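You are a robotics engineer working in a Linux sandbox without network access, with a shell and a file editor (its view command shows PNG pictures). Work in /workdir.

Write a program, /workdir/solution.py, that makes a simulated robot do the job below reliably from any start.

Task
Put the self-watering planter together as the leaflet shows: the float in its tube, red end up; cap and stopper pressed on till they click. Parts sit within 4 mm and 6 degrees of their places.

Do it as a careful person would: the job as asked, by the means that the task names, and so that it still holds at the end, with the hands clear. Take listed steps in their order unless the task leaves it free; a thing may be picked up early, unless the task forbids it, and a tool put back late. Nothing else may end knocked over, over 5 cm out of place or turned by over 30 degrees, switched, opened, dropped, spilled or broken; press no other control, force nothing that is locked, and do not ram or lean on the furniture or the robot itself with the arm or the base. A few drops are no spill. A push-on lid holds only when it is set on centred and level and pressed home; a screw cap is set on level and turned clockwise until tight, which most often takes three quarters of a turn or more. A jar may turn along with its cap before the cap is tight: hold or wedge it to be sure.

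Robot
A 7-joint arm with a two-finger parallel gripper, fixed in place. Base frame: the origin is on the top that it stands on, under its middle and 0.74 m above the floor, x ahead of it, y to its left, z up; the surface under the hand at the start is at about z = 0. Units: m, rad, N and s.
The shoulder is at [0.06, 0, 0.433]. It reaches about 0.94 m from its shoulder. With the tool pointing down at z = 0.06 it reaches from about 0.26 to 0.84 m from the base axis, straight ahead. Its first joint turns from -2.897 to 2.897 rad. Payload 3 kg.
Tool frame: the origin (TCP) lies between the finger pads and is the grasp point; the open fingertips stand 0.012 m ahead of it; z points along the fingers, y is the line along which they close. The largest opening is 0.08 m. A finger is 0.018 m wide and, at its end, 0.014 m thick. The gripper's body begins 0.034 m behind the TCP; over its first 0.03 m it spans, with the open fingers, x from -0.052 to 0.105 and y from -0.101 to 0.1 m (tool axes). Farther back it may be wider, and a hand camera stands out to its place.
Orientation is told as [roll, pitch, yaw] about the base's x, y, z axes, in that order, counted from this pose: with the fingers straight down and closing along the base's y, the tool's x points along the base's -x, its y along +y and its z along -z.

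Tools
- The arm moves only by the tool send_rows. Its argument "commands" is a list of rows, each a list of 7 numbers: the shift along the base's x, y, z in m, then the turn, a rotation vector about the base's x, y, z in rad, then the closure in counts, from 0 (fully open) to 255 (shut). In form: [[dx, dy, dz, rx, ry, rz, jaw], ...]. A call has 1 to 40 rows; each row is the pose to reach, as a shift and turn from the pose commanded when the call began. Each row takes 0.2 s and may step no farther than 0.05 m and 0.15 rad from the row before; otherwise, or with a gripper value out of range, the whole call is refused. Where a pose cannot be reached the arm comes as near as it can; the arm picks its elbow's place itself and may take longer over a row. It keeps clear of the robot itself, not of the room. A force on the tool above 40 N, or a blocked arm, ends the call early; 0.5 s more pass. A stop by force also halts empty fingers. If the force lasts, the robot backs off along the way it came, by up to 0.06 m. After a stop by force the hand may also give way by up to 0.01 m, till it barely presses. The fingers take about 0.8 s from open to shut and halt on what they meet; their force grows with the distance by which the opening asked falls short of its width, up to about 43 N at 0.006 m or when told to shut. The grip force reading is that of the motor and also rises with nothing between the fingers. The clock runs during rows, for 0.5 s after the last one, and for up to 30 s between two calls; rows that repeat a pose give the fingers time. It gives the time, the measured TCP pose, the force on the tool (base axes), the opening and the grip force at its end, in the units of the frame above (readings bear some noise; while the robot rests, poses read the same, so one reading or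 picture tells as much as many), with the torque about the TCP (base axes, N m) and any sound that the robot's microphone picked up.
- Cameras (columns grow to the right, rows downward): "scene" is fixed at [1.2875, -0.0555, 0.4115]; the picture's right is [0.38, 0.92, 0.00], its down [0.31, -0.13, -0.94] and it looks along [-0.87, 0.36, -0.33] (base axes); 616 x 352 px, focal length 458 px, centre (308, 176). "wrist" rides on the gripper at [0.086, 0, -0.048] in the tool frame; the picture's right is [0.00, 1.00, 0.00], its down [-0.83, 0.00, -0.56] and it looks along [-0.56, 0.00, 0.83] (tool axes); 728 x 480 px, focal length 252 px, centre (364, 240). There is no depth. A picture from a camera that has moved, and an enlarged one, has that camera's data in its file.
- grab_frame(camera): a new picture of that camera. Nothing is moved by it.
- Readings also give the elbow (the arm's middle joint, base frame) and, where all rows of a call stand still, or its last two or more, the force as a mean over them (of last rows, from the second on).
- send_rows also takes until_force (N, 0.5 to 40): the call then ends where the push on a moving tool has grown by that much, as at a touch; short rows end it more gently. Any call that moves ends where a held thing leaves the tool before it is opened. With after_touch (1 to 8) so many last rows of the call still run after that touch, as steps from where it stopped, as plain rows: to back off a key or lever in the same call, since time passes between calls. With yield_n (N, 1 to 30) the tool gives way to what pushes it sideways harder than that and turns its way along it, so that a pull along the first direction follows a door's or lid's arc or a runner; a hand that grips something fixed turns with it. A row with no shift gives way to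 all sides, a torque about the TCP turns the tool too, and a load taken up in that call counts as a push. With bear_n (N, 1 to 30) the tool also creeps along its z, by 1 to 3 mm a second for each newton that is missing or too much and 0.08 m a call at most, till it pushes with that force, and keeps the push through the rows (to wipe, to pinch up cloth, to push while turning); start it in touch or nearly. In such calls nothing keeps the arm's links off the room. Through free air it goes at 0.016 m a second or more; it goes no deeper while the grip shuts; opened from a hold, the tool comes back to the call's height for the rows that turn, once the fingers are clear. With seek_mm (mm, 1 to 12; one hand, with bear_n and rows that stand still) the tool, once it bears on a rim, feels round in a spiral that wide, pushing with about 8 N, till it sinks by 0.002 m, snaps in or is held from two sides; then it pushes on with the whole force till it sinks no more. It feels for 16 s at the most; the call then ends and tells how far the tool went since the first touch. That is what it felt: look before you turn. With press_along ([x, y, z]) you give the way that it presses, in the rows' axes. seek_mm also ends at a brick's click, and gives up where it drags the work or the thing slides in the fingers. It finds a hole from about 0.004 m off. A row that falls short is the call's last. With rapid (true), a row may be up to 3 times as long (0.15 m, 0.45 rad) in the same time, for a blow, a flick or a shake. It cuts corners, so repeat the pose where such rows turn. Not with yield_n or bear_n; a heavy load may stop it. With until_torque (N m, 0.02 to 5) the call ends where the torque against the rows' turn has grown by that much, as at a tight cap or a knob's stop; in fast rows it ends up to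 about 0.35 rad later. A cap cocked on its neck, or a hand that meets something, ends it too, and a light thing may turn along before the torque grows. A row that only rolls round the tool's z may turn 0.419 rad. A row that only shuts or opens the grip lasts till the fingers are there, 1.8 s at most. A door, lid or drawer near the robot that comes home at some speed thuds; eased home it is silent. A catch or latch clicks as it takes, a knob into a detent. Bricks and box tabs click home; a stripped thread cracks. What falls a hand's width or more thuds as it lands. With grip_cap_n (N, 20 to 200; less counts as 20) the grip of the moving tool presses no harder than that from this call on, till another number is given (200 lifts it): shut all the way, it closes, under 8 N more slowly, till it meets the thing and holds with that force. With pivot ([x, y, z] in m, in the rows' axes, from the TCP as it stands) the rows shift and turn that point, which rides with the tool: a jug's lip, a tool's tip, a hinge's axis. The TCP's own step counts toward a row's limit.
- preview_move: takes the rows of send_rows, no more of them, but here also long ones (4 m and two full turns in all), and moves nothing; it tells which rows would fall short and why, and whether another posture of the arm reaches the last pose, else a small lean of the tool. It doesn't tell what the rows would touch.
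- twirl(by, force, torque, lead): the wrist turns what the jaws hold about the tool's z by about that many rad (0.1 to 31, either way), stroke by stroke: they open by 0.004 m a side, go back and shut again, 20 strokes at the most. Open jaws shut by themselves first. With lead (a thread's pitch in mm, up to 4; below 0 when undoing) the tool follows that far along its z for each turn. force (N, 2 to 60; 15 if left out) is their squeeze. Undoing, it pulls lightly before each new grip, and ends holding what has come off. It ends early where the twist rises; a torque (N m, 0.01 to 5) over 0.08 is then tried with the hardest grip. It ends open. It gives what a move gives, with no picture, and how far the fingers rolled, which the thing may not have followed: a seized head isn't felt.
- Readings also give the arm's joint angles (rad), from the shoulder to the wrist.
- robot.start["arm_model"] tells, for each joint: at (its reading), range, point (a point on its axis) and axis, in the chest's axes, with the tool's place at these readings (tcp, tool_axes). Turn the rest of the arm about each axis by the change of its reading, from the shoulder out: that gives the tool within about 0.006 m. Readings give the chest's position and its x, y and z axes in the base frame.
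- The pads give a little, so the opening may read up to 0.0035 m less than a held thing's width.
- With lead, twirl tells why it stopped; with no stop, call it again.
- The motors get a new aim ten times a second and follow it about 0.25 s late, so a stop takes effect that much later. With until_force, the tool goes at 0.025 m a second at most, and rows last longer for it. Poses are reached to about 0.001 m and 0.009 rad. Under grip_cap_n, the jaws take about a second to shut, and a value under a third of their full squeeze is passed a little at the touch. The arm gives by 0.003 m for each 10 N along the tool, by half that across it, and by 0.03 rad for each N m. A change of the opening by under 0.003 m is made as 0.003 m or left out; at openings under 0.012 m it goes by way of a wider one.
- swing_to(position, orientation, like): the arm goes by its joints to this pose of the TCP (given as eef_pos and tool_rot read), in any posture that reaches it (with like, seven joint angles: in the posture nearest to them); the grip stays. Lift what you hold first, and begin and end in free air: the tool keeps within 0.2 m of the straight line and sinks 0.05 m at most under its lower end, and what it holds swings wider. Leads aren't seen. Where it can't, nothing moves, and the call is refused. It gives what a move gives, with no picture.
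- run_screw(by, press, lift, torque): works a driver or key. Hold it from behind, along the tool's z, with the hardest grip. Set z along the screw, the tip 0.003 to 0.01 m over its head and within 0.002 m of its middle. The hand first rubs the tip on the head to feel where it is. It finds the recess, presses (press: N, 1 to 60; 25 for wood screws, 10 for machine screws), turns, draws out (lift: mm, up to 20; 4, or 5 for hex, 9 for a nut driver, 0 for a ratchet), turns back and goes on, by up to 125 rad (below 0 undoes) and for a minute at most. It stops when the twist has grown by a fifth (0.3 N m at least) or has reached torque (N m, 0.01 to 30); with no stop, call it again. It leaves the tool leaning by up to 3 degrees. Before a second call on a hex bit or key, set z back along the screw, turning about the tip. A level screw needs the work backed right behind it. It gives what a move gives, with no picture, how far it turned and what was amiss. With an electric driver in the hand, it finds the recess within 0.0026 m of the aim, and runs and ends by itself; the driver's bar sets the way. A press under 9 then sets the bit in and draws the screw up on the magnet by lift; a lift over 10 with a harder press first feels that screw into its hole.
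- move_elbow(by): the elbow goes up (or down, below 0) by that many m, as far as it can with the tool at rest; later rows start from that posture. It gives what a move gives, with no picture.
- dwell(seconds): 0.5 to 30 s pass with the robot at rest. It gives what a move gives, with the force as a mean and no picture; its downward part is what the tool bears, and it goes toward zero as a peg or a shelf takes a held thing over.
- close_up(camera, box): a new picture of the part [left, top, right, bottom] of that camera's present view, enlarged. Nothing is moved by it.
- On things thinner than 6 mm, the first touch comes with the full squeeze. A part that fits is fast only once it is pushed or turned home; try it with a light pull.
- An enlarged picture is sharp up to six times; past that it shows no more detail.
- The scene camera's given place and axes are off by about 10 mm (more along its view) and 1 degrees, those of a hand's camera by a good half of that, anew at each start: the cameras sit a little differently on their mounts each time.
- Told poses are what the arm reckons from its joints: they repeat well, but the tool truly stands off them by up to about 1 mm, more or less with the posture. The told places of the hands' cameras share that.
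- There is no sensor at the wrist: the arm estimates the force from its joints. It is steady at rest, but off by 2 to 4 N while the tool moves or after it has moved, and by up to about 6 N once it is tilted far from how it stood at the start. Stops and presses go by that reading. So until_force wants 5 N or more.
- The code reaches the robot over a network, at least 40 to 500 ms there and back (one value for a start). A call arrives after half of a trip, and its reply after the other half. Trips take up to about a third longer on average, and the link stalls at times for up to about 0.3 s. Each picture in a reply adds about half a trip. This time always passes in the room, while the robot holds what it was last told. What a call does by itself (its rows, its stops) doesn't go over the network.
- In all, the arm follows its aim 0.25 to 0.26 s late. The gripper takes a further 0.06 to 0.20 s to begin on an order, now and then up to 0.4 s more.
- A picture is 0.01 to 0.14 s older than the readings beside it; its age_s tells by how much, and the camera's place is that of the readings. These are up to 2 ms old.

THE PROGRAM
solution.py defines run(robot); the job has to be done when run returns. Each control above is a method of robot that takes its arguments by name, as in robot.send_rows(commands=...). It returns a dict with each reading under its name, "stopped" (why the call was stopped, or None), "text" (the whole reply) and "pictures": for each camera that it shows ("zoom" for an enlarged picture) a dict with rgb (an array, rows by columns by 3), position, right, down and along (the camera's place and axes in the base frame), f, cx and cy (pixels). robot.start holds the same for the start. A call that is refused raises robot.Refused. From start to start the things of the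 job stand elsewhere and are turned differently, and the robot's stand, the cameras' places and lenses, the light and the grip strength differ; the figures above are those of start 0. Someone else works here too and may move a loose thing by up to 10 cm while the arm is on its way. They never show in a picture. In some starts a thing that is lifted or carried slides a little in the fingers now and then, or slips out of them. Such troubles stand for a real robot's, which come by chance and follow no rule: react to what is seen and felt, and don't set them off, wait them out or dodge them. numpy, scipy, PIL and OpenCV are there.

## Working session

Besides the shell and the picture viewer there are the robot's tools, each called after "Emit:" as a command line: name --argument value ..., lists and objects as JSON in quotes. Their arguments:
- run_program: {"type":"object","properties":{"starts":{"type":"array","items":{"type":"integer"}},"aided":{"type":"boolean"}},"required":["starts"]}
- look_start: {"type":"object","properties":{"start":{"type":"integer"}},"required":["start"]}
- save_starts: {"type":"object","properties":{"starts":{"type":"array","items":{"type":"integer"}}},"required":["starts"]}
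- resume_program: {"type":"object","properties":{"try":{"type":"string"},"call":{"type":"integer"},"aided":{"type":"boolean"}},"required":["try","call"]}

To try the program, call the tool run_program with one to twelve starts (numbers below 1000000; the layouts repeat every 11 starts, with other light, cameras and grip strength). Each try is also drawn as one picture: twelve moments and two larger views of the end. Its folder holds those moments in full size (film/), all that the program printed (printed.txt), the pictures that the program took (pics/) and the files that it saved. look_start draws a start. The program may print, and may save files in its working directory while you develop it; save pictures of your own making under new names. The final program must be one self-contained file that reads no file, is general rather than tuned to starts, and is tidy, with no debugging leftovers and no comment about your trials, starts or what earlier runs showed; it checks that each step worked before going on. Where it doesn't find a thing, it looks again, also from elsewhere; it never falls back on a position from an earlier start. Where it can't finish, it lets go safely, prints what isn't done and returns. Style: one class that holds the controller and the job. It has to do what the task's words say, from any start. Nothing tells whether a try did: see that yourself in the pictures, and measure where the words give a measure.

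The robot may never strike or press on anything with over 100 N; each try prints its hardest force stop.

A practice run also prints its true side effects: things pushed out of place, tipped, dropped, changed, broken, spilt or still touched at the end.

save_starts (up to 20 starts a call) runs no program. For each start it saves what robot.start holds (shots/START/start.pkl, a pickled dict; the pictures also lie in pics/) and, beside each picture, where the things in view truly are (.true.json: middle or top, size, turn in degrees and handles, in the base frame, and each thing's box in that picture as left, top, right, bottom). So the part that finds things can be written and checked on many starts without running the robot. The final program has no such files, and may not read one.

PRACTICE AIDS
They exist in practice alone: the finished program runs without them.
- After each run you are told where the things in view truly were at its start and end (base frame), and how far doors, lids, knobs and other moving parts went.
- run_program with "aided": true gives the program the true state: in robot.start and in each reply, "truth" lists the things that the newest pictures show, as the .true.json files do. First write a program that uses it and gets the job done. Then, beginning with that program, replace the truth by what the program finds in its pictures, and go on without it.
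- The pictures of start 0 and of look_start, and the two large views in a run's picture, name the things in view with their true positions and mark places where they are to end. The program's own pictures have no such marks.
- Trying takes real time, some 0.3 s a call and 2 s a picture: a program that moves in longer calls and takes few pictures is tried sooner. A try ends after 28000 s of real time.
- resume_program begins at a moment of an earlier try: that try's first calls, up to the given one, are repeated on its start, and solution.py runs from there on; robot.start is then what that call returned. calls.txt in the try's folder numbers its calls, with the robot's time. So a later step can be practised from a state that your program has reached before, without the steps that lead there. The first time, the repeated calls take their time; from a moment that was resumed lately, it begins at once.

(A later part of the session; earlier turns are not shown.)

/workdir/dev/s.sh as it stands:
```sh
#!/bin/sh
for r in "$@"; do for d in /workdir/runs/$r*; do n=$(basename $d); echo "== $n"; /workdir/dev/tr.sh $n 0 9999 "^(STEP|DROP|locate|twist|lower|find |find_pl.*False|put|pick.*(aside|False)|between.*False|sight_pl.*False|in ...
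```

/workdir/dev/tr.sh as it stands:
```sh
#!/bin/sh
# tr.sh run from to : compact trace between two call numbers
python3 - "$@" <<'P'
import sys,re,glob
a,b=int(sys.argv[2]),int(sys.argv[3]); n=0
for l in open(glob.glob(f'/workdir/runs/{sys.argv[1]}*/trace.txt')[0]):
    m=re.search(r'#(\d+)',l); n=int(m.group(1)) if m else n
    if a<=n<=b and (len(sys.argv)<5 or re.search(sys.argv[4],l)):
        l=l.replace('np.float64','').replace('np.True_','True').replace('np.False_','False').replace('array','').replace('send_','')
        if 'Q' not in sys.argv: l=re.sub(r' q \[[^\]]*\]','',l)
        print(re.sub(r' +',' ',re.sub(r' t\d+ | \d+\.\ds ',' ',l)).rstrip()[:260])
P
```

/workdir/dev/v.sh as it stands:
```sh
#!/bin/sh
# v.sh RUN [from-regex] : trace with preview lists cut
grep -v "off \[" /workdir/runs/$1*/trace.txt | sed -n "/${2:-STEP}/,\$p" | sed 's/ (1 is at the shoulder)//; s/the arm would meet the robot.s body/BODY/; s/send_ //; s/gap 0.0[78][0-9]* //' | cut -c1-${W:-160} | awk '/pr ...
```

Emit:
run_program --starts '[200,201,202,203,204,205,206,207,208,209,210]' --aided true

```text
start 200: the program ran to its end; ended at 484 s after 196 calls; force stops 0; side effects: none; picture: runs/045_start200/film.png
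truly, at the start (base frame, m): planter trough middle [0.423, 0.297, 0.035], turned -3.0 degrees; planter deck middle [0.12, 0.291, 0.012], turned -18.0 degrees; gauge tube middle [0.645, 0.235, 0.061], turned 0.0 degrees; gauge float middle [0.705, 0.235, 0.053], turned 0.0 degrees; net basket middle [0.635, 0.315, 0.032], turned 0.0 degrees; seedling plug middle [0.775, 0.315, 0.056], turned 0.0 degrees; net basket middle [0.707, 0.315, 0.032], turned 0.0 degrees; seedling plug middle [0.838, 0.315, 0.056], turned 0.0 degrees; filler stopper middle [0.835, 0.235, 0.021], turned 0.0 degrees; gauge cap middle [0.77, 0.235, 0.016], turned 0.0 degrees; planter leaflet middle [0.165, 0.531, 0.133], turned 6.0 degrees
truly, at the end (base frame, m): planter trough middle [0.423, 0.297, 0.035], turned -3.0 degrees; planter deck middle [0.424, 0.297, 0.07], turned -4.0 degrees; gauge tube middle [0.532, 0.29, 0.062], turned -4.0 degrees; gauge float middle [0.532, 0.289, 0.058], turned -34.0 degrees; net basket middle [0.48, 0.294, 0.051], turned -4.0 degrees; seedling plug middle [0.48, 0.293, 0.079], turned -2.0 degrees; net basket middle [0.368, 0.299, 0.051], turned 27.0 degrees; seedling plug middle [0.369, 0.301, 0.079], turned -4.0 degrees; filler stopper middle [0.424, 0.297, 0.084], turned 19.0 degrees; gauge cap middle [0.532, 0.29, 0.111], turned -3.0 degrees; yellow t-shirt middle [0.526, 0.508, 0.032], its own corners (two of the hem, then the upper outer ends) [[0.53, 0.429, 0.001], [0.522, 0.501, 0.001], [0.624, 0.557, 0.001], [0.449, 0.453, 0.001]], the middle of its top edge [0.548, 0.592, 0.005], 20% lying open; seedling board middle [0.735, 0.28, 0.018], turned 0.0 degrees; planter leaflet middle [0.165, 0.531, 0.133], turned 6.0 degrees

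start 201: the program ran to its end; ended at 808 s after 328 calls; force stops 0; side effects: none; picture: runs/045_start201/film.png
truly, at the start (base frame, m): planter trough middle [0.427, 0.294, 0.035], turned 4.0 degrees; planter deck middle [0.112, 0.265, 0.012], turned -18.0 degrees; gauge tube middle [0.645, 0.235, 0.061], turned 0.0 degrees; gauge float middle [0.705, 0.235, 0.053], turned 0.0 degrees; net basket middle [0.635, 0.315, 0.032], turned 0.0 degrees; seedling plug middle [0.775, 0.315, 0.056], turned 0.0 degrees; net basket middle [0.707, 0.315, 0.032], turned 0.0 degrees; seedling plug middle [0.838, 0.315, 0.056], turned 0.0 degrees; filler stopper middle [0.835, 0.235, 0.021], turned 0.0 degrees; gauge cap middle [0.77, 0.235, 0.016], turned 0.0 degrees; planter leaflet middle [0.195, 0.527, 0.133], turned -2.0 degrees
truly, at the end (base frame, m): planter trough middle [0.427, 0.294, 0.035], turned 4.0 degrees; planter deck middle [0.428, 0.293, 0.07], turned 4.0 degrees; gauge tube middle [0.537, 0.3, 0.062], turned 4.0 degrees; gauge float middle [0.536, 0.299, 0.058], turned 5.0 degrees; net basket middle [0.484, 0.297, 0.051], turned 12.0 degrees; seedling plug middle [0.485, 0.297, 0.079], turned 4.0 degrees; net basket middle [0.371, 0.289, 0.051], turned 18.0 degrees; seedling plug middle [0.372, 0.29, 0.079], turned 3.0 degrees; filler stopper middle [0.428, 0.293, 0.084], turned 64.0 degrees; gauge cap middle [0.537, 0.3, 0.111], turned 4.0 degrees; yellow t-shirt middle [0.526, 0.508, 0.032], its own corners (two of the hem, then the upper outer ends) [[0.531, 0.429, 0.001], [0.522, 0.501, 0.001], [0.624, 0.557, 0.001], [0.449, 0.453, 0.001]], the middle of its top edge [0.548, 0.592, 0.005], 20% lying open; seedling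 board middle [0.735, 0.28, 0.018], turned 0.0 degrees; planter leaflet middle [0.195, 0.527, 0.133], turned -2.0 degrees

start 202: the program ran to its end; ended at 529 s after 216 calls; force stops 0; side effects: none; picture: runs/045_start202/film.png
truly, at the start (base frame, m): planter trough middle [0.403, 0.262, 0.035], turned 11.0 degrees; planter deck middle [0.079, 0.27, 0.012], turned 14.0 degrees; gauge tube middle [0.645, 0.235, 0.061], turned 0.0 degrees; gauge float middle [0.705, 0.235, 0.053], turned 0.0 degrees; net basket middle [0.635, 0.315, 0.032], turned 0.0 degrees; seedling plug middle [0.775, 0.315, 0.056], turned 0.0 degrees; net basket middle [0.707, 0.315, 0.032], turned 0.0 degrees; seedling plug middle [0.838, 0.315, 0.056], turned 0.0 degrees; filler stopper middle [0.835, 0.235, 0.021], turned 0.0 degrees; gauge cap middle [0.77, 0.235, 0.016], turned 0.0 degrees; planter leaflet middle [0.112, 0.524, 0.133], turned -2.0 degrees
truly, at the end (base frame, m): planter trough middle [0.403, 0.262, 0.035], turned 11.0 degrees; planter deck middle [0.404, 0.262, 0.07], turned 11.0 degrees; gauge tube middle [0.511, 0.282, 0.062], turned -4.0 degrees; gauge float middle [0.512, 0.282, 0.058], turned 3.0 degrees; net basket middle [0.459, 0.273, 0.051], turned 18.0 degrees; seedling plug middle [0.458, 0.273, 0.079], turned 11.0 degrees; net basket middle [0.349, 0.251, 0.051], turned 18.0 degrees; seedling plug middle [0.349, 0.251, 0.079], turned 11.0 degrees; filler stopper middle [0.404, 0.262, 0.084], turned -3.0 degrees; gauge cap middle [0.511, 0.282, 0.111], turned 11.0 degrees; yellow t-shirt middle [0.526, 0.508, 0.032], its own corners (two of the hem, then the upper outer ends) [[0.531, 0.429, 0.001], [0.522, 0.501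, 0.001], [0.624, 0.557, 0.001], [0.449, 0.453, 0.001]], the middle of its top edge [0.548, 0.592, 0.005], 20% lying open; seedling board middle [0.735, 0.28, 0.018], turned 0.0 degrees

start 203: the program ran to its end; ended at 538 s after 210 calls; force stops 0; side effects: none; picture: runs/045_start203/film.png
truly, at the start (base frame, m): planter trough middle [0.408, 0.297, 0.035], turned 3.0 degrees; planter deck middle [0.098, 0.261, 0.012], turned 16.0 degrees; gauge tube middle [0.645, 0.235, 0.061], turned 0.0 degrees; gauge float middle [0.705, 0.235, 0.053], turned 0.0 degrees; net basket middle [0.635, 0.315, 0.032], turned 0.0 degrees; seedling plug middle [0.775, 0.315, 0.056], turned 0.0 degrees; net basket middle [0.707, 0.315, 0.032], turned 0.0 degrees; seedling plug middle [0.838, 0.315, 0.056], turned 0.0 degrees; filler stopper middle [0.835, 0.235, 0.021], turned 0.0 degrees; gauge cap middle [0.77, 0.235, 0.016], turned 0.0 degrees
truly, at the end (base frame, m): planter trough middle [0.408, 0.297, 0.035], turned 3.0 degrees; planter deck middle [0.409, 0.298, 0.07], turned 3.0 degrees; gauge tube middle [0.518, 0.305, 0.062], turned 3.0 degrees; gauge float middle [0.518, 0.305, 0.058], turned 3.0 degrees; net basket middle [0.466, 0.302, 0.051], turned -79.0 degrees; seedling plug middle [0.465, 0.301, 0.079], turned 3.0 degrees; net basket middle [0.354, 0.296, 0.051], turned -12.0 degrees; seedling plug middle [0.355, 0.296, 0.079], turned 3.0 degrees; filler stopper middle [0.409, 0.298, 0.084], turned -11.0 degrees; gauge cap middle [0.518, 0.305, 0.111], turned 4.0 degrees; yellow t-shirt middle [0.526, 0.508, 0.032], its own corners (two of the hem, then the upper outer ends) [[0.531, 0.429, 0.001], [0.522, 0.501,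 0.001], [0.624, 0.557, 0.001], [0.449, 0.453, 0.001]], the middle of its top edge [0.548, 0.592, 0.005], 20% lying open; seedling board middle [0.735, 0.28, 0.018], turned 0.0 degrees; planter leaflet middle [0.139, 0.53, 0.133], turned 9.0 degrees

start 204: the program ran to its end; ended at 527 s after 206 calls; force stops 0; side effects: none; picture: runs/045_start204/film.png
truly, at the start (base frame, m): planter trough middle [0.305, 0.3, 0.035], turned -11.0 degrees; planter deck middle [0.012, 0.276, 0.012], turned 16.0 degrees; gauge tube middle [0.544, 0.23, 0.061], turned 0.0 degrees; gauge float middle [0.604, 0.23, 0.053], turned 0.0 degrees; net basket middle [0.533, 0.309, 0.032], turned 0.0 degrees; seedling plug middle [0.673, 0.31, 0.056], turned 0.0 degrees; net basket middle [0.605, 0.31, 0.032], turned 0.0 degrees; seedling plug middle [0.736, 0.31, 0.056], turned 0.0 degrees; filler stopper middle [0.734, 0.23, 0.021], turned 0.0 degrees; gauge cap middle [0.669, 0.23, 0.016], turned 0.0 degrees; yellow t-shirt middle [0.426, 0.508, 0.032], its own corners (two of the hem, then the upper outer ends) [[0.43, 0.429, 0.001], [0.422, 0.501, 0.001], [0.524, 0.557, 0.001], [0.349, 0.453, 0.001]], the middle of its top edge [0.448, 0.592, 0.005], 20% lying open; planter leaflet middle [0.041, 0.533, 0.133], turned 3.0 degrees; seedling board middle [0.633, 0.275, 0.018], turned 0.0 degrees
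truly, at the end (base frame, m): planter trough middle [0.305, 0.3, 0.035], turned -11.0 degrees; planter deck middle [0.305, 0.3, 0.07], turned -11.0 degrees; gauge tube middle [0.41, 0.28, 0.062], turned -3.0 degrees; gauge float middle [0.41, 0.281, 0.058], turned -5.0 degrees; net basket middle [0.36, 0.289, 0.051], turned -3.0 degrees; seedling plug middle [0.36, 0.289, 0.079], turned -11.0 degrees; net basket middle [0.249, 0.311, 0.051], turned 4.0 degrees; seedling plug middle [0.249, 0.31, 0.079], turned -12.0 degrees; filler stopper middle [0.305, 0.3, 0.084], turned -4.0 degrees; gauge cap middle [0.41, 0.28, 0.111], turned -4.0 degrees; yellow t-shirt middle [0.426, 0.508, 0.032], its own corners (two of the hem, then the upper outer ends) [[0.43, 0.429, 0.001], [0.422, 0.501, 0.001], [0.524, 0.557, 0.001], [0.349, 0.453, 0.001]], the middle of its top edge [0.448, 0.592, 0.005], 20% lying open; seedling board middle [0.633, 0.275, 0.018], turned 0.0 degrees; planter leaflet middle [0.041, 0.533, 0.133], turned 3.0 degrees

start 205: the program ran to its end; ended at 353 s after 206 calls; force stops 0; side effects: none; picture: runs/045_start205/film.png
truly, at the start (base frame, m): planter trough middle [0.305, 0.265, 0.035], turned -13.0 degrees; planter deck middle [0.007, 0.274, 0.012], turned 7.0 degrees; gauge tube middle [0.545, 0.235, 0.061], turned 0.0 degrees; gauge float middle [0.605, 0.235, 0.053], turned 0.0 degrees; net basket middle [0.535, 0.315, 0.032], turned 0.0 degrees; seedling plug middle [0.675, 0.315, 0.056], turned 0.0 degrees; net basket middle [0.607, 0.315, 0.032], turned 0.0 degrees; seedling plug middle [0.738, 0.315, 0.056], turned 0.0 degrees; filler stopper middle [0.735, 0.235, 0.021], turned 0.0 degrees;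 gauge cap middle [0.67, 0.235, 0.016], turned 0.0 degrees; planter leaflet middle [-0.015, 0.529, 0.133], turned -7.0 degrees; yellow t-shirt middle [0.426, 0.508, 0.032], its own corners (two of the hem, then the upper outer ends) [[0.431, 0.429, 0.001], [0.422, 0.501, 0.001], [0.524, 0.557, 0.001], [0.349, 0.453, 0.001]], the middle of its top edge [0.448, 0.592, 0.005], 20% lying open
truly, at the end (base frame, m): planter trough middle [0.305, 0.265, 0.035], turned -13.0 degrees; planter deck middle [0.53, 0.091, 0.012], turned 166.0 degrees; gauge tube middle [0.545, 0.235, 0.061], turned 0.0 degrees; gauge float middle [0.605, 0.235, 0.053], turned 0.0 degrees; net basket middle [0.535, 0.315, 0.032], turned 0.0 degrees; seedling plug middle [0.675, 0.315, 0.056], turned 0.0 degrees; net basket middle [0.607, 0.315, 0.032], turned 0.0 degrees; seedling plug middle [0.738, 0.315, 0.056], turned 0.0 degrees; filler stopper middle [0.735, 0.235, 0.021], turned 0.0 degrees; gauge cap middle [0.67, 0.235, 0.016], turned 0.0 degrees; yellow t-shirt middle [0.426, 0.508, 0.032], its own corners (two of the hem, then the upper outer ends) [[0.431, 0.429, 0.001], [0.422, 0.501, 0.001], [0.524, 0.557, 0.001], [0.349, 0.453, 0.001]], the middle of its top edge [0.448, 0.592, 0.005], 20% lying open; seedling board middle [0.635, 0.28, 0.018], turned 0.0 degrees
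truly, parts that move: brown carton back bottom flap turns from 90 (shut) to 0 (open) degrees: 0 at the start, 0 to 0 on the way, 0 at the end; brown carton front bottom flap turns from 90 (shut) to 0 (open) degrees: 0 at the start, 0 to 0 on the way, 0 at the end
Not done: the deck is not in its place, nor is what follows it in the leaflet.

start 206: the program ran to its end; ended at 588 s after 264 calls; force stops 0; side effects: none; picture: runs/045_start206/film.png
truly, at the start (base frame, m): planter trough middle [0.016, 0.448, 0.035], turned 28.0 degrees; planter deck middle [-0.226, 0.197, 0.012], turned 66.0 degrees; gauge tube middle [0.219, 0.552, 0.061], turned 45.0 degrees; gauge float middle [0.262, 0.594, 0.053], turned 45.0 degrees; net basket middle [0.155, 0.601, 0.032], turned 45.0 degrees; seedling plug middle [0.254, 0.7, 0.056], turned 45.0 degrees; net basket middle [0.206, 0.652, 0.032], turned 45.0 degrees; seedling plug middle [0.299, 0.745, 0.056], turned 45.0 degrees; filler stopper middle [0.353, 0.686, 0.021], turned 45.0 degrees; gauge cap middle [0.307, 0.64, 0.016], turned 45.0 degrees; seedling board middle [0.251, 0.647, 0.018], turned 45.0 degrees
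truly, at the end (base frame, m): planter trough middle [0.016, 0.449, 0.035], turned 28.0 degrees; planter deck middle [0.017, 0.45, 0.07], turned 28.0 degrees; gauge tube middle [0.112, 0.501, 0.062], turned 43.0 degrees; gauge float middle [0.112, 0.5, 0.058], turned 41.0 degrees; net basket middle [0.066, 0.477, 0.051], turned 13.0 degrees; seedling plug middle [0.065, 0.476, 0.079], turned 29.0 degrees; net basket middle [-0.034, 0.424, 0.051], turned 50.0 degrees; seedling plug middle [-0.033, 0.424, 0.079], turned 28.0 degrees; filler stopper middle [0.017, 0.45, 0.084], turned 36.0 degrees; gauge cap middle [0.112, 0.501, 0.111], turned 43.0 degrees; yellow t-shirt middle [-0.058, 0.66, 0.032], its own corners (two of the hem, then the upper outer ends) [[0.001, 0.608, 0.001], [-0.056, 0.652, 0.001], [-0.024, 0.765, 0.001], [-0.074, 0.567, 0.001]], the middle of its top edge [-0.102, 0.735, 0.005], 20% lying open; planter leaflet middle [-0.358, 0.409, 0.133], turned 52.0 degrees; seedling board middle [0.251, 0.647, 0.018], turned 45.0 degrees

start 207: the program ran to its end; ended at 555 s after 223 calls; force stops 0; side effects: none; picture: runs/045_start207/film.png
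truly, at the start (base frame, m): planter trough middle [0.408, 0.263, 0.035], turned 8.0 degrees; planter deck middle [0.068, 0.274, 0.012], turned -8.0 degrees; gauge tube middle [0.645, 0.235, 0.061], turned 0.0 degrees; gauge float middle [0.705, 0.235, 0.053], turned 0.0 degrees; net basket middle [0.635, 0.315, 0.032], turned 0.0 degrees; seedling plug middle [0.775, 0.315, 0.056], turned 0.0 degrees; net basket middle [0.707, 0.315, 0.032], turned 0.0 degrees; seedling plug middle [0.838, 0.315, 0.056], turned 0.0 degrees; filler stopper middle [0.835, 0.235, 0.021], turned 0.0 degrees; gauge cap middle [0.77, 0.235, 0.016], turned 0.0 degrees; yellow t-shirt middle [0.526, 0.508, 0.032], its own corners (two of the hem, then the upper outer ends) [[0.53, 0.429, 0.001], [0.522, 0.501, 0.001], [0.624, 0.557, 0.001], [0.449, 0.453, 0.001]], the middle of its top edge [0.548, 0.592, 0.005], 20% lying open; planter leaflet middle [0.141, 0.538, 0.133], turned -2.0 degrees; seedling board middle [0.735, 0.28, 0.018], turned 0.0 degrees
truly, at the end (base frame, m): planter trough middle [0.408, 0.263, 0.035], turned 8.0 degrees; planter deck middle [0.409, 0.263, 0.07], turned 8.0 degrees; gauge tube middle [0.517, 0.28, 0.062], turned 0.0 degrees; gauge float middle [0.517, 0.278, 0.058], turned 1.0 degrees; net basket middle [0.465, 0.27, 0.051], turned 16.0 degrees; seedling plug middle [0.466, 0.271, 0.079], turned 9.0 degrees; net basket middle [0.354, 0.255, 0.051], turned 23.0 degrees; seedling plug middle [0.353, 0.256, 0.079], turned 7.0 degrees; filler stopper middle [0.409, 0.263, 0.084], turned -6.0 degrees; gauge cap middle [0.517, 0.28, 0.111], turned 8.0 degrees; yellow t-shirt middle [0.526, 0.508, 0.032], its own corners (two of the hem, then the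 upper outer ends) [[0.53, 0.429, 0.001], [0.522, 0.501, 0.001], [0.624, 0.557, 0.001], [0.449, 0.453, 0.001]], the middle of its top edge [0.548, 0.592, 0.005], 20% lying open; seedling board middle [0.735, 0.28, 0.018], turned 0.0 degrees

start 208: the program ran to its end; ended at 862 s after 319 calls; force stops 0; side effects: none; picture: runs/045_start208/film.png
truly, at the start (base frame, m): planter trough middle [0.428, 0.263, 0.035], turned -5.0 degrees; planter deck middle [0.08, 0.261, 0.012], turned 7.0 degrees; gauge tube middle [0.645, 0.235, 0.061], turned 0.0 degrees; gauge float middle [0.705, 0.235, 0.053], turned 0.0 degrees; net basket middle [0.635, 0.315, 0.032], turned 0.0 degrees; seedling plug middle [0.775, 0.315, 0.056], turned 0.0 degrees; net basket middle [0.707, 0.315, 0.032], turned 0.0 degrees; seedling plug middle [0.838, 0.315, 0.056], turned 0.0 degrees; filler stopper middle [0.835, 0.235, 0.021], turned 0.0 degrees; gauge cap middle [0.77, 0.235, 0.016], turned 0.0 degrees; planter leaflet middle [0.171, 0.529, 0.133], turned -2.0 degrees
truly, at the end (base frame, m): planter trough middle [0.428, 0.263, 0.035], turned -5.0 degrees; planter deck middle [0.427, 0.263, 0.07], turned -4.0 degrees; gauge tube middle [0.535, 0.255, 0.062], turned 9.0 degrees; gauge float middle [0.534, 0.254, 0.058], turned 12.0 degrees; net basket middle [0.482, 0.259, 0.051], turned 35.0 degrees; seedling plug middle [0.481, 0.26, 0.079], turned 23.0 degrees; net basket middle [0.372, 0.267, 0.051], turned 16.0 degrees; seedling plug middle [0.371, 0.268, 0.079], turned -5.0 degrees; filler stopper middle [0.427, 0.263, 0.084], turned 19.0 degrees; gauge cap middle [0.535, 0.255, 0.111], turned 7.0 degrees; yellow t-shirt middle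 [0.526, 0.508, 0.032], its own corners (two of the hem, then the upper outer ends) [[0.531, 0.429, 0.001], [0.522, 0.501, 0.001], [0.624, 0.557, 0.001], [0.449, 0.453, 0.001]], the middle of its top edge [0.548, 0.592, 0.005], 20% lying open; seedling board middle [0.735, 0.28, 0.018], turned 0.0 degrees

start 209: the program ran to its end; ended at 577 s after 219 calls; force stops 0; side effects: none; picture: runs/045_start209/film.png
truly, at the start (base frame, m): planter trough middle [0.443, 0.282, 0.035], turned 2.0 degrees; planter deck middle [0.131, 0.299, 0.012], turned 24.0 degrees; gauge tube middle [0.645, 0.235, 0.061], turned 0.0 degrees; gauge float middle [0.705, 0.235, 0.053], turned 0.0 degrees; net basket middle [0.635, 0.315, 0.032], turned 0.0 degrees; seedling plug middle [0.775, 0.315, 0.056], turned 0.0 degrees; net basket middle [0.707, 0.315, 0.032], turned 0.0 degrees; seedling plug middle [0.838, 0.315, 0.056], turned 0.0 degrees; filler stopper middle [0.835, 0.235, 0.021], turned 0.0 degrees; gauge cap middle [0.77, 0.235, 0.016], turned 0.0 degrees; seedling board middle [0.735, 0.28, 0.018], turned 0.0 degrees
truly, at the end (base frame, m): planter trough middle [0.443, 0.282, 0.035], turned 2.0 degrees; planter deck middle [0.445, 0.283, 0.07], turned 2.0 degrees; gauge tube middle [0.553, 0.287, 0.062], turned 0.0 degrees; gauge float middle [0.553, 0.287, 0.058], turned 4.0 degrees; net basket middle [0.501, 0.285, 0.051], turned -21.0 degrees; seedling plug middle [0.502, 0.285, 0.079], turned 1.0 degrees; net basket middle [0.389, 0.281, 0.051], turned -6.0 degrees; seedling plug middle [0.388, 0.279, 0.079], turned 1.0 degrees; filler stopper middle [0.445, 0.283, 0.084], turned -13.0 degrees; gauge cap middle [0.553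, 0.287, 0.111], turned 2.0 degrees; yellow t-shirt middle [0.526, 0.508, 0.032], its own corners (two of the hem, then the upper outer ends) [[0.53, 0.429, 0.001], [0.522, 0.501, 0.001], [0.624, 0.557, 0.001], [0.449, 0.453, 0.001]], the middle of its top edge [0.548, 0.592, 0.005], 20% lying open; seedling board middle [0.735, 0.28, 0.018], turned 0.0 degrees

start 210: the program ran to its end; ended at 550 s after 251 calls; force stops 0; side effects: none; picture: runs/045_start210/film.png
truly, at the start (base frame, m): planter trough middle [0.312, 0.268, 0.035], turned 1.0 degrees; planter deck middle [0.007, 0.296, 0.012], turned 24.0 degrees; gauge tube middle [0.545, 0.235, 0.061], turned 0.0 degrees; gauge float middle [0.605, 0.235, 0.053], turned 0.0 degrees; net basket middle [0.535, 0.315, 0.032], turned 0.0 degrees; seedling plug middle [0.675, 0.315, 0.056], turned 0.0 degrees; net basket middle [0.607, 0.315, 0.032], turned 0.0 degrees; seedling plug middle [0.738, 0.315, 0.056], turned 0.0 degrees; filler stopper middle [0.735, 0.235, 0.021], turned 0.0 degrees; gauge cap middle [0.67, 0.235, 0.016], turned 0.0 degrees
truly, at the end (base frame, m): planter trough middle [0.312, 0.268, 0.035], turned 1.0 degrees; planter deck middle [0.312, 0.267, 0.07], turned 1.0 degrees; gauge tube middle [0.42, 0.269, 0.062], turned -57.0 degrees; gauge float middle [0.419, 0.268, 0.058], turned -3.0 degrees; net basket middle [0.498, 0.317, 0.032], turned -4.0 degrees; seedling plug middle [0.638, 0.306, 0.056], turned -4.0 degrees; net basket middle [0.57, 0.311, 0.032], turned -4.0 degrees; seedling plug middle [0.701, 0.302, 0.056], turned -4.0 degrees; filler stopper middle [0.312, 0.267, 0.084], turned 1.0 degrees; gauge cap middle [0.627, 0.227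, 0.016], turned -4.0 degrees; seedling board middle [0.595, 0.274, 0.018], turned -4.0 degrees; yellow t-shirt middle [0.426, 0.508, 0.032], its own corners (two of the hem, then the upper outer ends) [[0.43, 0.429, 0.001], [0.422, 0.501, 0.001], [0.524, 0.557, 0.001], [0.349, 0.453, 0.001]], the middle of its top edge [0.448, 0.592, 0.005], 20% lying open
Not done: the cap is not in its place, nor is what follows it in the leaflet.
```

```bash
cd /workdir; cp -r src src_045; dev/s.sh 045_start205 045_start208 045_start210 045_start201 | cut -c1-1500; W=170 dev/v.sh 045_start205 "^survey" | head -70
```

```text
== 045_start205
 #21deck: [0.3 0.7 0.6] inspect #39 False deck err[-1. -0.6 0.6] dyaw-179.9 [0.1 0.2 0.2] inspect #68 False deck err[-0.2 -1.8 0.3] dyaw0.6 [ 0.4 0.2 -0.6] L 0.25 [0.53 0.089 0.012] 0 find #176 False deck err[-0.1 -1.6 0. ] dyaw-1.0 pick #176 False deck L 0.39 [0.53 0.089 0.013] 0 find #204 False deck err[-0.1 -1.6 0. ] dyaw-1.0 pick #204 False deck 
Not done: the deck is not in its place, nor is what follows it in the leaflet.
== 045_start208
 #31deck: [ 0.5 -0. 1.2] #48stopper: [-0.4 -0.1 0.9] #69tube: [-0. 0.4 0.3] #86float: [ 0.1 0.1 30.9] #103cap: [0.1 0. 0.6] #121basket: [ 1.1 -0. 0. ] #138basket: [ 0.5 0. -0.3] #156seedling: #167 LEFT L 0.68 [0.776 0.126 0.021] 84 find #180  seedling err[ 0.9 -1.7 1.2] dyaw20.1 tilt83.7/84 between_fingers #187 False seedling err[ 0.1 -1.9 1.2] dyaw19.2 tilt83.7/84 L 0.68 [0.776 0.126 0.021] 84 find #199  seedling err[ 1.1 -1.8 1.2] dyaw20.2 tilt83.7/84 pick #207  seedling aside [0.4 0.1 0.5] L 0.7 [0.529 0.087 0.047] 0 find #228  seedling err[ 1.3 -0.6 0.2] dyaw0.2 [-0.1 -0.2 4.5] inspect #254  seedling err[ 0.4 -0.3 0.5] dyaw0.2 twist #262  seedling err[ 0.4 -0.3 0.5] dyaw45.5 inspect #263  seedling err[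 0.6 -0.2 0.4] dyaw1.6 #263seedling: #269 [0.821 0.318 0.1 ] [ 3.13 0.82 -0.02] gap 0.0554 F [2.0 -2.4 0.0] 7 row 10: the arm was blocked forearm on something outside #270 [0.833 0.317 0.095] [ 3.13 0.82 -0.02] gap 0.0554 F [2.7 -1.7 1.3] 7 row 7: the arm was blocked forearm on something outside L 0.55 [0.373 0.265 0.081] 0 find #297  seedling err[ 0.3 -1.3 2. ] dyaw0.8 tilt0.4/0 [-0.3 0.6 -0.1] inspect #314  seedling err[ 1. -0.3 0.4] dyaw0.3 
== 045_start210
 #30deck: [-0.3 0.3 0.1] #48stopper: [ 0.8 -0.5 -2. ] #68tube: False[-0.1 0. 70.9] False[-0.2 0.6 69.9] False[-0.2 0.1 12.2] False[-0.3 0. 12.5] False[ 0.1 0.5 12.5] False[-0.2 0.6 12.7] False[ 0.3 0.2 13.5] False[ 0.5 0.7 13.4] False[ 0.3 0.3 14.2] False[-0.2 0.2 15.1] False[-0.2 -0.4 14. ] False[ 0.4 0.3 13.2] False[ 0.1 0. 14. ] False[ 0.5 0.7 13.8] L 0.88 [0.571 0.115 0.015] 86 find #189  tube err[-1.4 1. 0.2] tilt85.9/86 pick #198  tube aside [-0.3 -0.3 1.6] L 0.9 [0.513 0.088 0.052] 0 find #215  tube err[-0.5 -0.1 0. ] [ 0.4 -0.5 -0.5] #232float: [-0.2 -0.2 30.7] #249cap: noplan pick #249 False cap plan_shove #249 None pick #249 False cap noplan pick #249 False cap plan_shove #249 None pick #249 False cap 
Not done: the cap is not in its place, nor is what follows it in the leaflet.
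== 045_start201
 #31deck: sight_planter #43 False trough err[-0. -1.3 0. ] dyaw-0.1 False[ 1.5 -1.7 11.9] sight_planter #74 False trough err[ 4.4 -0.1 0. ] dyaw-0.4 False[ 2.9 -1.9 11.5] [ 0.4 -0. 0.3] L 0.98 [0.53 0.09 0.012] 0 find #158  deck err[ 0.2 0.1 -0. ] dyaw0.5 [0.5 0.3 0.5] #175stopper: [ 0.6 0.2 -1.5] #195tube: [-0. 0.6 -0.7] #212float: [-0.2 -0.6 30.8] #229cap: sight_planter #241 False deck err[ 0.9 -0.5 0.7] dyaw-0.4 sight_planter #247 False deck err[ 0.9 -0.5 0.7] dyaw-0.4 [ 0.5 0.3 -0.3] #253basket: [ 0.4 0.8 -0.9] #270basket: [-0.1 -0.3 -0.9] #287seedling: [-0.3 -0.1 0.1] inspect #304  seedling err[-2.2 0.4 0.8] dyaw-0.7 #304seedling: [-0.1 -0.1 4.6] inspect #323  seedling err[-0.7 -1. 0.7] dyaw0.5 
survey #14 10.8s 
   trough@[0.303 0.264 0.035] err[-1.8 -1.5  0. ] dyaw0.1 tilt0.0/0
   deck@[0.005 0.272 0.012] err[-1.8 -1.9  0. ] dyaw0.3 tilt0.0/0
   stopper@[0.734 0.234 0.021] err[-0.8 -1.3 -0. ] tilt0.0/0
   cap@[0.67  0.234 0.016] err[-0.4 -1.3  0. ] tilt0.0/0
   float@[0.605 0.233 0.053] err[-0.3 -2.   0. ] tilt0.0/0
   board@[0.633 0.28  0.018] err[-1.5 -0.1 -0. ] dyaw-0.2 tilt0.0/0
   tube@[0.545 0.234 0.061] err[ 0.2 -1.  -0. ] tilt0.0/0
   basket@[0.607 0.314 0.032] err[-0.1 -1.4 -0. ] tilt0.0/0
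   basket@[0.535 0.314 0.032] err[ 0.3 -1.4 -0. ] tilt0.0/0
   seedling@[0.737 0.313 0.056] err[-0.7 -1.5  0.2] dyaw0.0 tilt0.0/0
   seedling@[0.675 0.314 0.056] err[-0.3 -1.5  0.2] dyaw-0.1 tilt0.0/0
   #16 t36 [0.249 0.292 0.242] [2.62 0.4  0.  ] F [0.5, -1.6, -0.9] q [ 1.4 -0.2 -0.4  2.8 -0.8  0.7 -0.8]    
   #19 t42 [0.344 0.246 0.242] [-0.08  0.4   0.  ] F [0.0, 1.4, -0.2] q [ 1.1  0.  -0.5  2.6  0.3  0.9  0.4]    
   #20 t44 [0.358 0.234 0.243] [-0.53  0.4  -0.  ] F [-1.2, 1.4, -0.8] q [ 1.1 -0.  -0.5  2.6  0.5  0.8  0.7]    
find_planter #21 1.3s (True, 'trough@[0.304 0.264 0.035] err[-0.7 -0.9  0. ] dyaw0.2 tilt0.0/0')
STEP #21 deck
plan #22 0.7s ('deck', (array([ 0.005,  0.272,  0.021,  4.448, -0.12 ,  0.   ]), np.float64(0.048), array([0., 0., 1.]), np.float64(2.2)))
   #23 t54 [0.358 0.234 0.242] [-0.53  0.4  -0.  ] gap 0.048 F [-1.3, 1.6, -0.8] q [ 1.1 -0.  -0.5  2.6  0.5  0.8  0.7]    
   #24 t60 [0.173 0.309 0.272] [ 1.96  0.14 -0.  ] gap 0.048 F [0.7, 0.2, -0.6] q [ 1.5 -0.3 -0.2  2.9 -0.3  0.7 -0.5]    
   #25 t68 [0.006 0.272 0.076] [-1.84 -0.12  0.  ] gap 0.048 F [-0.3, -0.1, -0.8] q [ 1.8  0.5  0.2  2.8  1.1 -0.  -3.6]    
refresh #26 0.2s (True, 'deck@[0.007 0.273 0.012] err[-0.5 -1.2  0. ] dyaw0.2 tilt0.0/0')
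   #27 t69 [0.006 0.273 0.076] [-1.83 -0.12 -0.  ] gap 0.048 F [-0.9, -0.6, -0.5] q [ 1.8  0.5  0.2  2.8  1.2 -0.  -3.7]    
   #28 t73 [0.007 0.273 0.02 ] [-1.84 -0.12 -0.  ] gap 0.048 F [0.6, -1.1, -0.7] q [ 1.5  0.7  0.3  2.8  0.6 -0.2 -3.3] 7   
between_fingers #29 0.1s (np.True_, 'deck@[0.007 0.273 0.012] err[-0.5 -1.2  0. ] dyaw0.2 tilt0.0/0')
   #30 t75 [0.006 0.273 0.02 ] [-1.84 -0.12 -0.  ] gap 0.0293 F [-2.0, -1.2, 0.8] q [ 1.5  0.7  0.3  2.8  0.6 -0.2 -3.3]    
   #31 t79 [0.007 0.283 0.118] [-1.84 -0.12  0.  ] gap 0.0293 F [1.1, 1.5, -3.2] q [ 1.9  0.2  0.   2.9  0.6  0.1 -3.2]    
pick #31 8.8s (True, 'deck', '')
low_way #31 0.2s [[0.01, 0.28, 0.12, 4.44], [0.3, 0.26, 0.12, 4.1]]
   #33 t84 [0.304 0.264 0.116] [-2.18 -0.12  0.  ] gap 0.0293 F [0.5, 1.4, -0.9] q [ 1.   0.3 -0.1  2.7  0.1  0.2 -3.4]    
sight_load #34 0.1s ('deck@[0.304 0.265 0.108] err[-0.7 -0.3  0.2] dyaw0.1 tilt0.1/0', np.float64(0.62))
sight_planter #34 0.0s (np.True_, 'trough@[0.304 0.264 0.035] err[-0.7 -0.9  0. ] dyaw0.2 tilt0.0/0')
   #35 t87 [0.304 0.263 0.093] [-2.18 -0.12  0.  ] gap 0.0293 F [0.3, 1.3, -0.8] q [ 0.9  0.4 -0.1  2.7  0.1  0.1 -3.3] 15   
   #36 t89 [0.304 0.264 0.078] [-2.18 -0.12  0.  ] gap 0.0293 F [-0.2, 1.1, 1.3] q [ 0.9  0.5 -0.   2.7  0.   0.1 -3.3] 6  row 9: touch 
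lower #36 0.0s (True, 'deck', array([0.3, 0.7, 0.6]), 0, array([ 4.1 , -0.11,  0.  ]))
   #37 t91 [0.304 0.264 0.078] [-2.18 -0.12 -0.  ] gap 0.0372 F [0.1, 0.3, -0.7] q [ 0.9  0.5 -0.   2.7  0.   0.1 -3.3]    
   #38 t93 [0.303 0.263 0.143] [-2.18 -0.12 -0.  ] gap 0.0372 F [0.9, 0.9, -1.9] q [ 0.9  0.2 -0.   2.8 -0.   0.3 -3.3]    
insert #38 0.4s (True, 'deck')
inspect #39 0.1s (np.False_, 'deck@[0.304 0.264 0.071] err[-1.  -0.6  0.6] dyaw-179.9 tilt0.0/0', array([-0.3,  0.2,  0.6]))
   #41 t99 [0.251 0.294 0.242] [2.62 0.4  0.  ] gap 0.0372 F [1.4, -0.9, -0.5] q [ 0.5 -0.2  0.7  2.8 -0.5  0.6 -1. ]    
   #44 t106 [0.344 0.245 0.243] [-0.08  0.4   0.  ] gap 0.0372 F [-0.7, 0.9, -1.1] q [0.2 0.  0.4 2.6 0.3 0.9 0.4]    
   #45 t108 [0.358 0.234 0.243] [-0.52  0.4   0.  ] gap 0.0372 F [-2.1, 1.6, -0.8] q [ 0.2 -0.   0.4  2.6  0.5  0.8  0.7]    
find_planter #46 1.3s (True, 'trough@[0.305 0.264 0.035] err[-0.5 -1.4  0. ] dyaw0.4 tilt0.0/0')
plan #47 2.9s ('deck', (array([0.304, 0.264, 0.078, 0.692, 0.   , 0.   ]), np.float64(0.048), array([0., 0., 1.]), np.float64(1.75)))
   #48 t131 [0.358 0.234 0.242] [-0.52  0.4   0.  ] gap 0.0482 F [-2.2, 1.6, -0.9] q [ 0.2 -0.   0.4  2.6  0.5  0.8  0.7]    
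   #49 t136 [0.304 0.264 0.133] [ 0.69 -0.    0.  ] gap 0.0482 F [0.3, 1.1, 0.0] q [ 0.5  0.3  0.2  2.8 -0.6  0.1  0.6]    
refresh #50 0.3s (True, 'deck@[0.306 0.264 0.071] err[ 0.9 -1.4  0.6] dyaw-180.0 tilt0.0/0')
   #51 t138 [0.306 0.263 0.133] [ 0.69 -0.   -0.  ] gap 0.0482 F [0.1, 1.6, 0.4] q [ 0.5  0.3  0.2  2.8 -0.6  0.1  0.6]    
   #52 t142 [0.305 0.264 0.078] [0.7 0.  0. ] gap 0.0482 F [-0.3, 0.4, 0.6] q [ 0.7  0.5 -0.1  2.7 -0.7 -0.1  0.7] 7   
between_fingers #53 0.1s (np.True_, 'deck@[0.306 0.264 0.071] err[ 0.9 -1.4  0.6] dyaw-180.0 tilt0.0/0')
   #54 t144 [0.305 0.264 0.078] [0.7 0.  0. ] gap 0.0293 F [-0.1, 0.0, 0.4] q [ 0.7  0.5 -0.1  2.7 -0.7 -0.1  0.7]    
   #55 t146 [0.305 0.264 0.128] [ 0.69 -0.    0.  ] gap 0.0293 F [0.3, -0.2, -2.5] q [ 0.5  0.3  0.2  2.8 -0.6  0.1  0.6]    
pick #55 22.6s (True, 'deck', '')
low_way #55 0.4s [[0.31, 0.26, 0.13, 0.69], [0.3, 0.26, 0.13, 3.84]]
   #56 preview 6 rows: row 2, 3, 4, 5, 6 (row 2: joint 7 at its end; short by 0.0 m and 0.157 rad; another posture of the arm reac
   #57 preview 6 rows: row 2, 3, 4, 5, 6 (row 2: joint 7 at its end; short by 0.0 m and 0.157 rad; another posture of the arm reac
   #61 t153 [0.305 0.264 0.128] [-2.9  0.   0. ] gap 0.0293 F [-0.1, 1.0, -0.9] q [-0.1  0.4  0.6  2.7 -1.2  0.3 -1.7]    
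   #62 t155 [0.305 0.264 0.114] [-2.44 -0.   -0.  ] gap 0.0293 F [-0.4, 0.4, -0.8] q [-0.1  0.5  0.6  2.7 -1.3  0.3 -2.1]    
sight_load #63 0.1s ('deck@[0.304 0.263 0.106] err[-0.4 -0.9  0.2] dyaw179.6 tilt0.6/0', np.float64(0.66))
sight_planter #63 0.0s (np.True_, 'trough@[0.305 0.264 0.035] err[-0.5 -1.4  0. ] dyaw0.4 tilt0.0/0')
   #64 t157 [0.305 0.264 0.094] [-2.44  0.   -0.  ] gap 0.0293 F [-0.4, -0.6, -1.0] q [-0.   0.6  0.6  2.6 -1.4  0.3 -2. ] 15   
   #65 t160 [0.306 0.264 0.078] [-2.44  0.01  0.  ] gap 0.0293 F [-1.0, -0.3, -0.7] q [-0.   0.6  0.5  2.6 -1.5  0.3 -1.9] 6  row 9: touch 
lower #65 0.0s (True, 'deck', array([0.1, 0.2, 0.2]), 0, array([3.84, 0.  , 0.  ]))
   #66 t161 [0.306 0.264 0.078] [-2.44  0.01  0.  ] gap 0.0372 F [-1.0, -0.7, -0.3] q [-0.   0.6  0.5  2.6 -1.5  0.3 -1.9]    
   #67 t163 [0.305 0.264 0.143] [-2.44  0.01  0.  ] gap 0.0372 F [0.2, 0.0, -1.7] q [-0.2  0.4  0.8  2.7 -1.1  0.3 -2.2]    
insert #67 0.8s (True, 'deck')
inspect #68 0.1s (np.False_, 'deck@[0.305 0.263 0.07 ] err[-0.2 -1.8  0.3] dyaw0.6 tilt0.0/0', array([ 0.3, -0.4,  0.3]))
   #70 t169 [0.251 0.293 0.243] [2.62 0.4  0.  ] gap 0.0372 F [1.2, -1.1, -2.4] q [-1.3  0.2  2.4  2.8 -0.9  0.7 -0.8]    
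   #73 t175 [0.343 0.245 0.243] [-0.08  0.4   0.  ] gap 0.0372 F [-1.0, 0.7, -1.2] q [-1.5 -0.   2.1  2.6  0.3  0.9  0.4]    
   #74 t177 [0.359 0.234 0.243] [-0.52  0.4  -0.  ] gap 0.0372 F [-0.8, 0.1, -1.0] q [-1.5  0.1  2.1  2.6  0.4  0.8  0.7]    
```

```bash
cd /workdir; wc -l src/*.py; ls runs | tail -15; cat mk.sh; grep -n "    def " src/d_job.py
```

```text
   295 src/a_geometry.py
   241 src/b_parts.py
   457 src/c_vision.py
  1026 src/d_job.py
  2019 total
044_start195
044_start30
044_start52
044_start74
045_start200
045_start201
045_start202
045_start203
045_start204
045_start205
045_start206
045_start207
045_start208
045_start209
045_start210
#!/bin/sh
cd /workdir
if [ "$1" = final ]; then cat src/*.py > solution.py; else cat src/*.py dev/trace.py > solution.py; fi
python3 -m py_compile solution.py && wc -l solution.py
40:    def __init__(self, robot):
63:    def measured_pose(self, yaw):
66:    def rows_to(self, poses):
75:    def send(self, poses, **options):
86:    def move(self, poses, step=0.04, **options):
102:    def follow(self, route):
113:    def unwind(self):
134:    def swing(self, position, bearing):
144:    def creep(self, pose, step, force):
154:    def grip(self, opening):
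158:    def in_reach(self, poses):
164:    def load_place(self):
169:    def strain(self, pose):
178:    def obstacles(self, without=(), near=None):
184:    def bodies(self, opening, load=None):
188:    def ground(self, point):
194:    def routes(self, start, goal, opening, load=None, without=()):
222:    def route_to(self, goal, then=(), first=()):
228:    def low_way(self, goal):
232:        def free(pose):
242:    def approaches(self, pose, bodies, obstacles, floor=True):
255:    def holds(self, item):
274:    def releases(self, item, grasp, width, target, yaw):
300:    def way_out(self, item, hold):
309:        def judge(cell, path):
316:    def plan(self, item, target, holds):
338:    def complete(self, item, hold):
348:    def tow_paths(self, hole):
354:        def judge(cell, path):
376:    def plan_tow(self, hole):
396:    def plan_shove(self, item):
432:    def plans(self, item, target):
444:    def hindrances(self, item):
456:    def free_seats(self, item):
473:    def look(self, around=None):
490:    def hover_over(self, point, range_, yaw=None, lean=0.4):
508:    def candidates(self, view, item, rests, near, radius):
516:    def adopt(self, view, item, near, radius):
526:    def confirm(self, view, item, slack=0.0):
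535:    def refresh(self, view, wanted):
552:    def stations(self):
568:    def set_row(self, place, margin=0.0):
572:    def survey(self):
600:    def study(self, views, view):
630:    def forget_strays(self):
640:    def unexplained(self, pairs):
648:    def find(self, item):
683:    def look_for(self, item, around=None):
689:    def side_views(self, item, point):
695:    def find_planter(self):
721:    def uncovered(self, view):
726:    def shift_assembly(self, base, place):
734:    def sight_planter(self, view):
746:    def sight_load(self, view):
758:    def pick(self, item, plans):
794:    def drag(self, item, path, hold):
806:    def descend(self, pose):
810:    def between_fingers(self, item):
816:    def close_on(self, item, hold, pose):
826:    def twist(self, item, target):
846:    def insert(self, target):
876:    def bring_over(self, target):
886:    def lower(self, target, home, drop, spots):
902:    def press(self, level):
912:    def let_go(self, opening, way):
917:    def put_aside(self):
930:    def inspect(self, item, target):
950:    def make_room(self, item):
960:    def build_in(self, target):
985:    def straighten(self, item, target):
994:    def assemble(self):
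1013:    def run(self):
```

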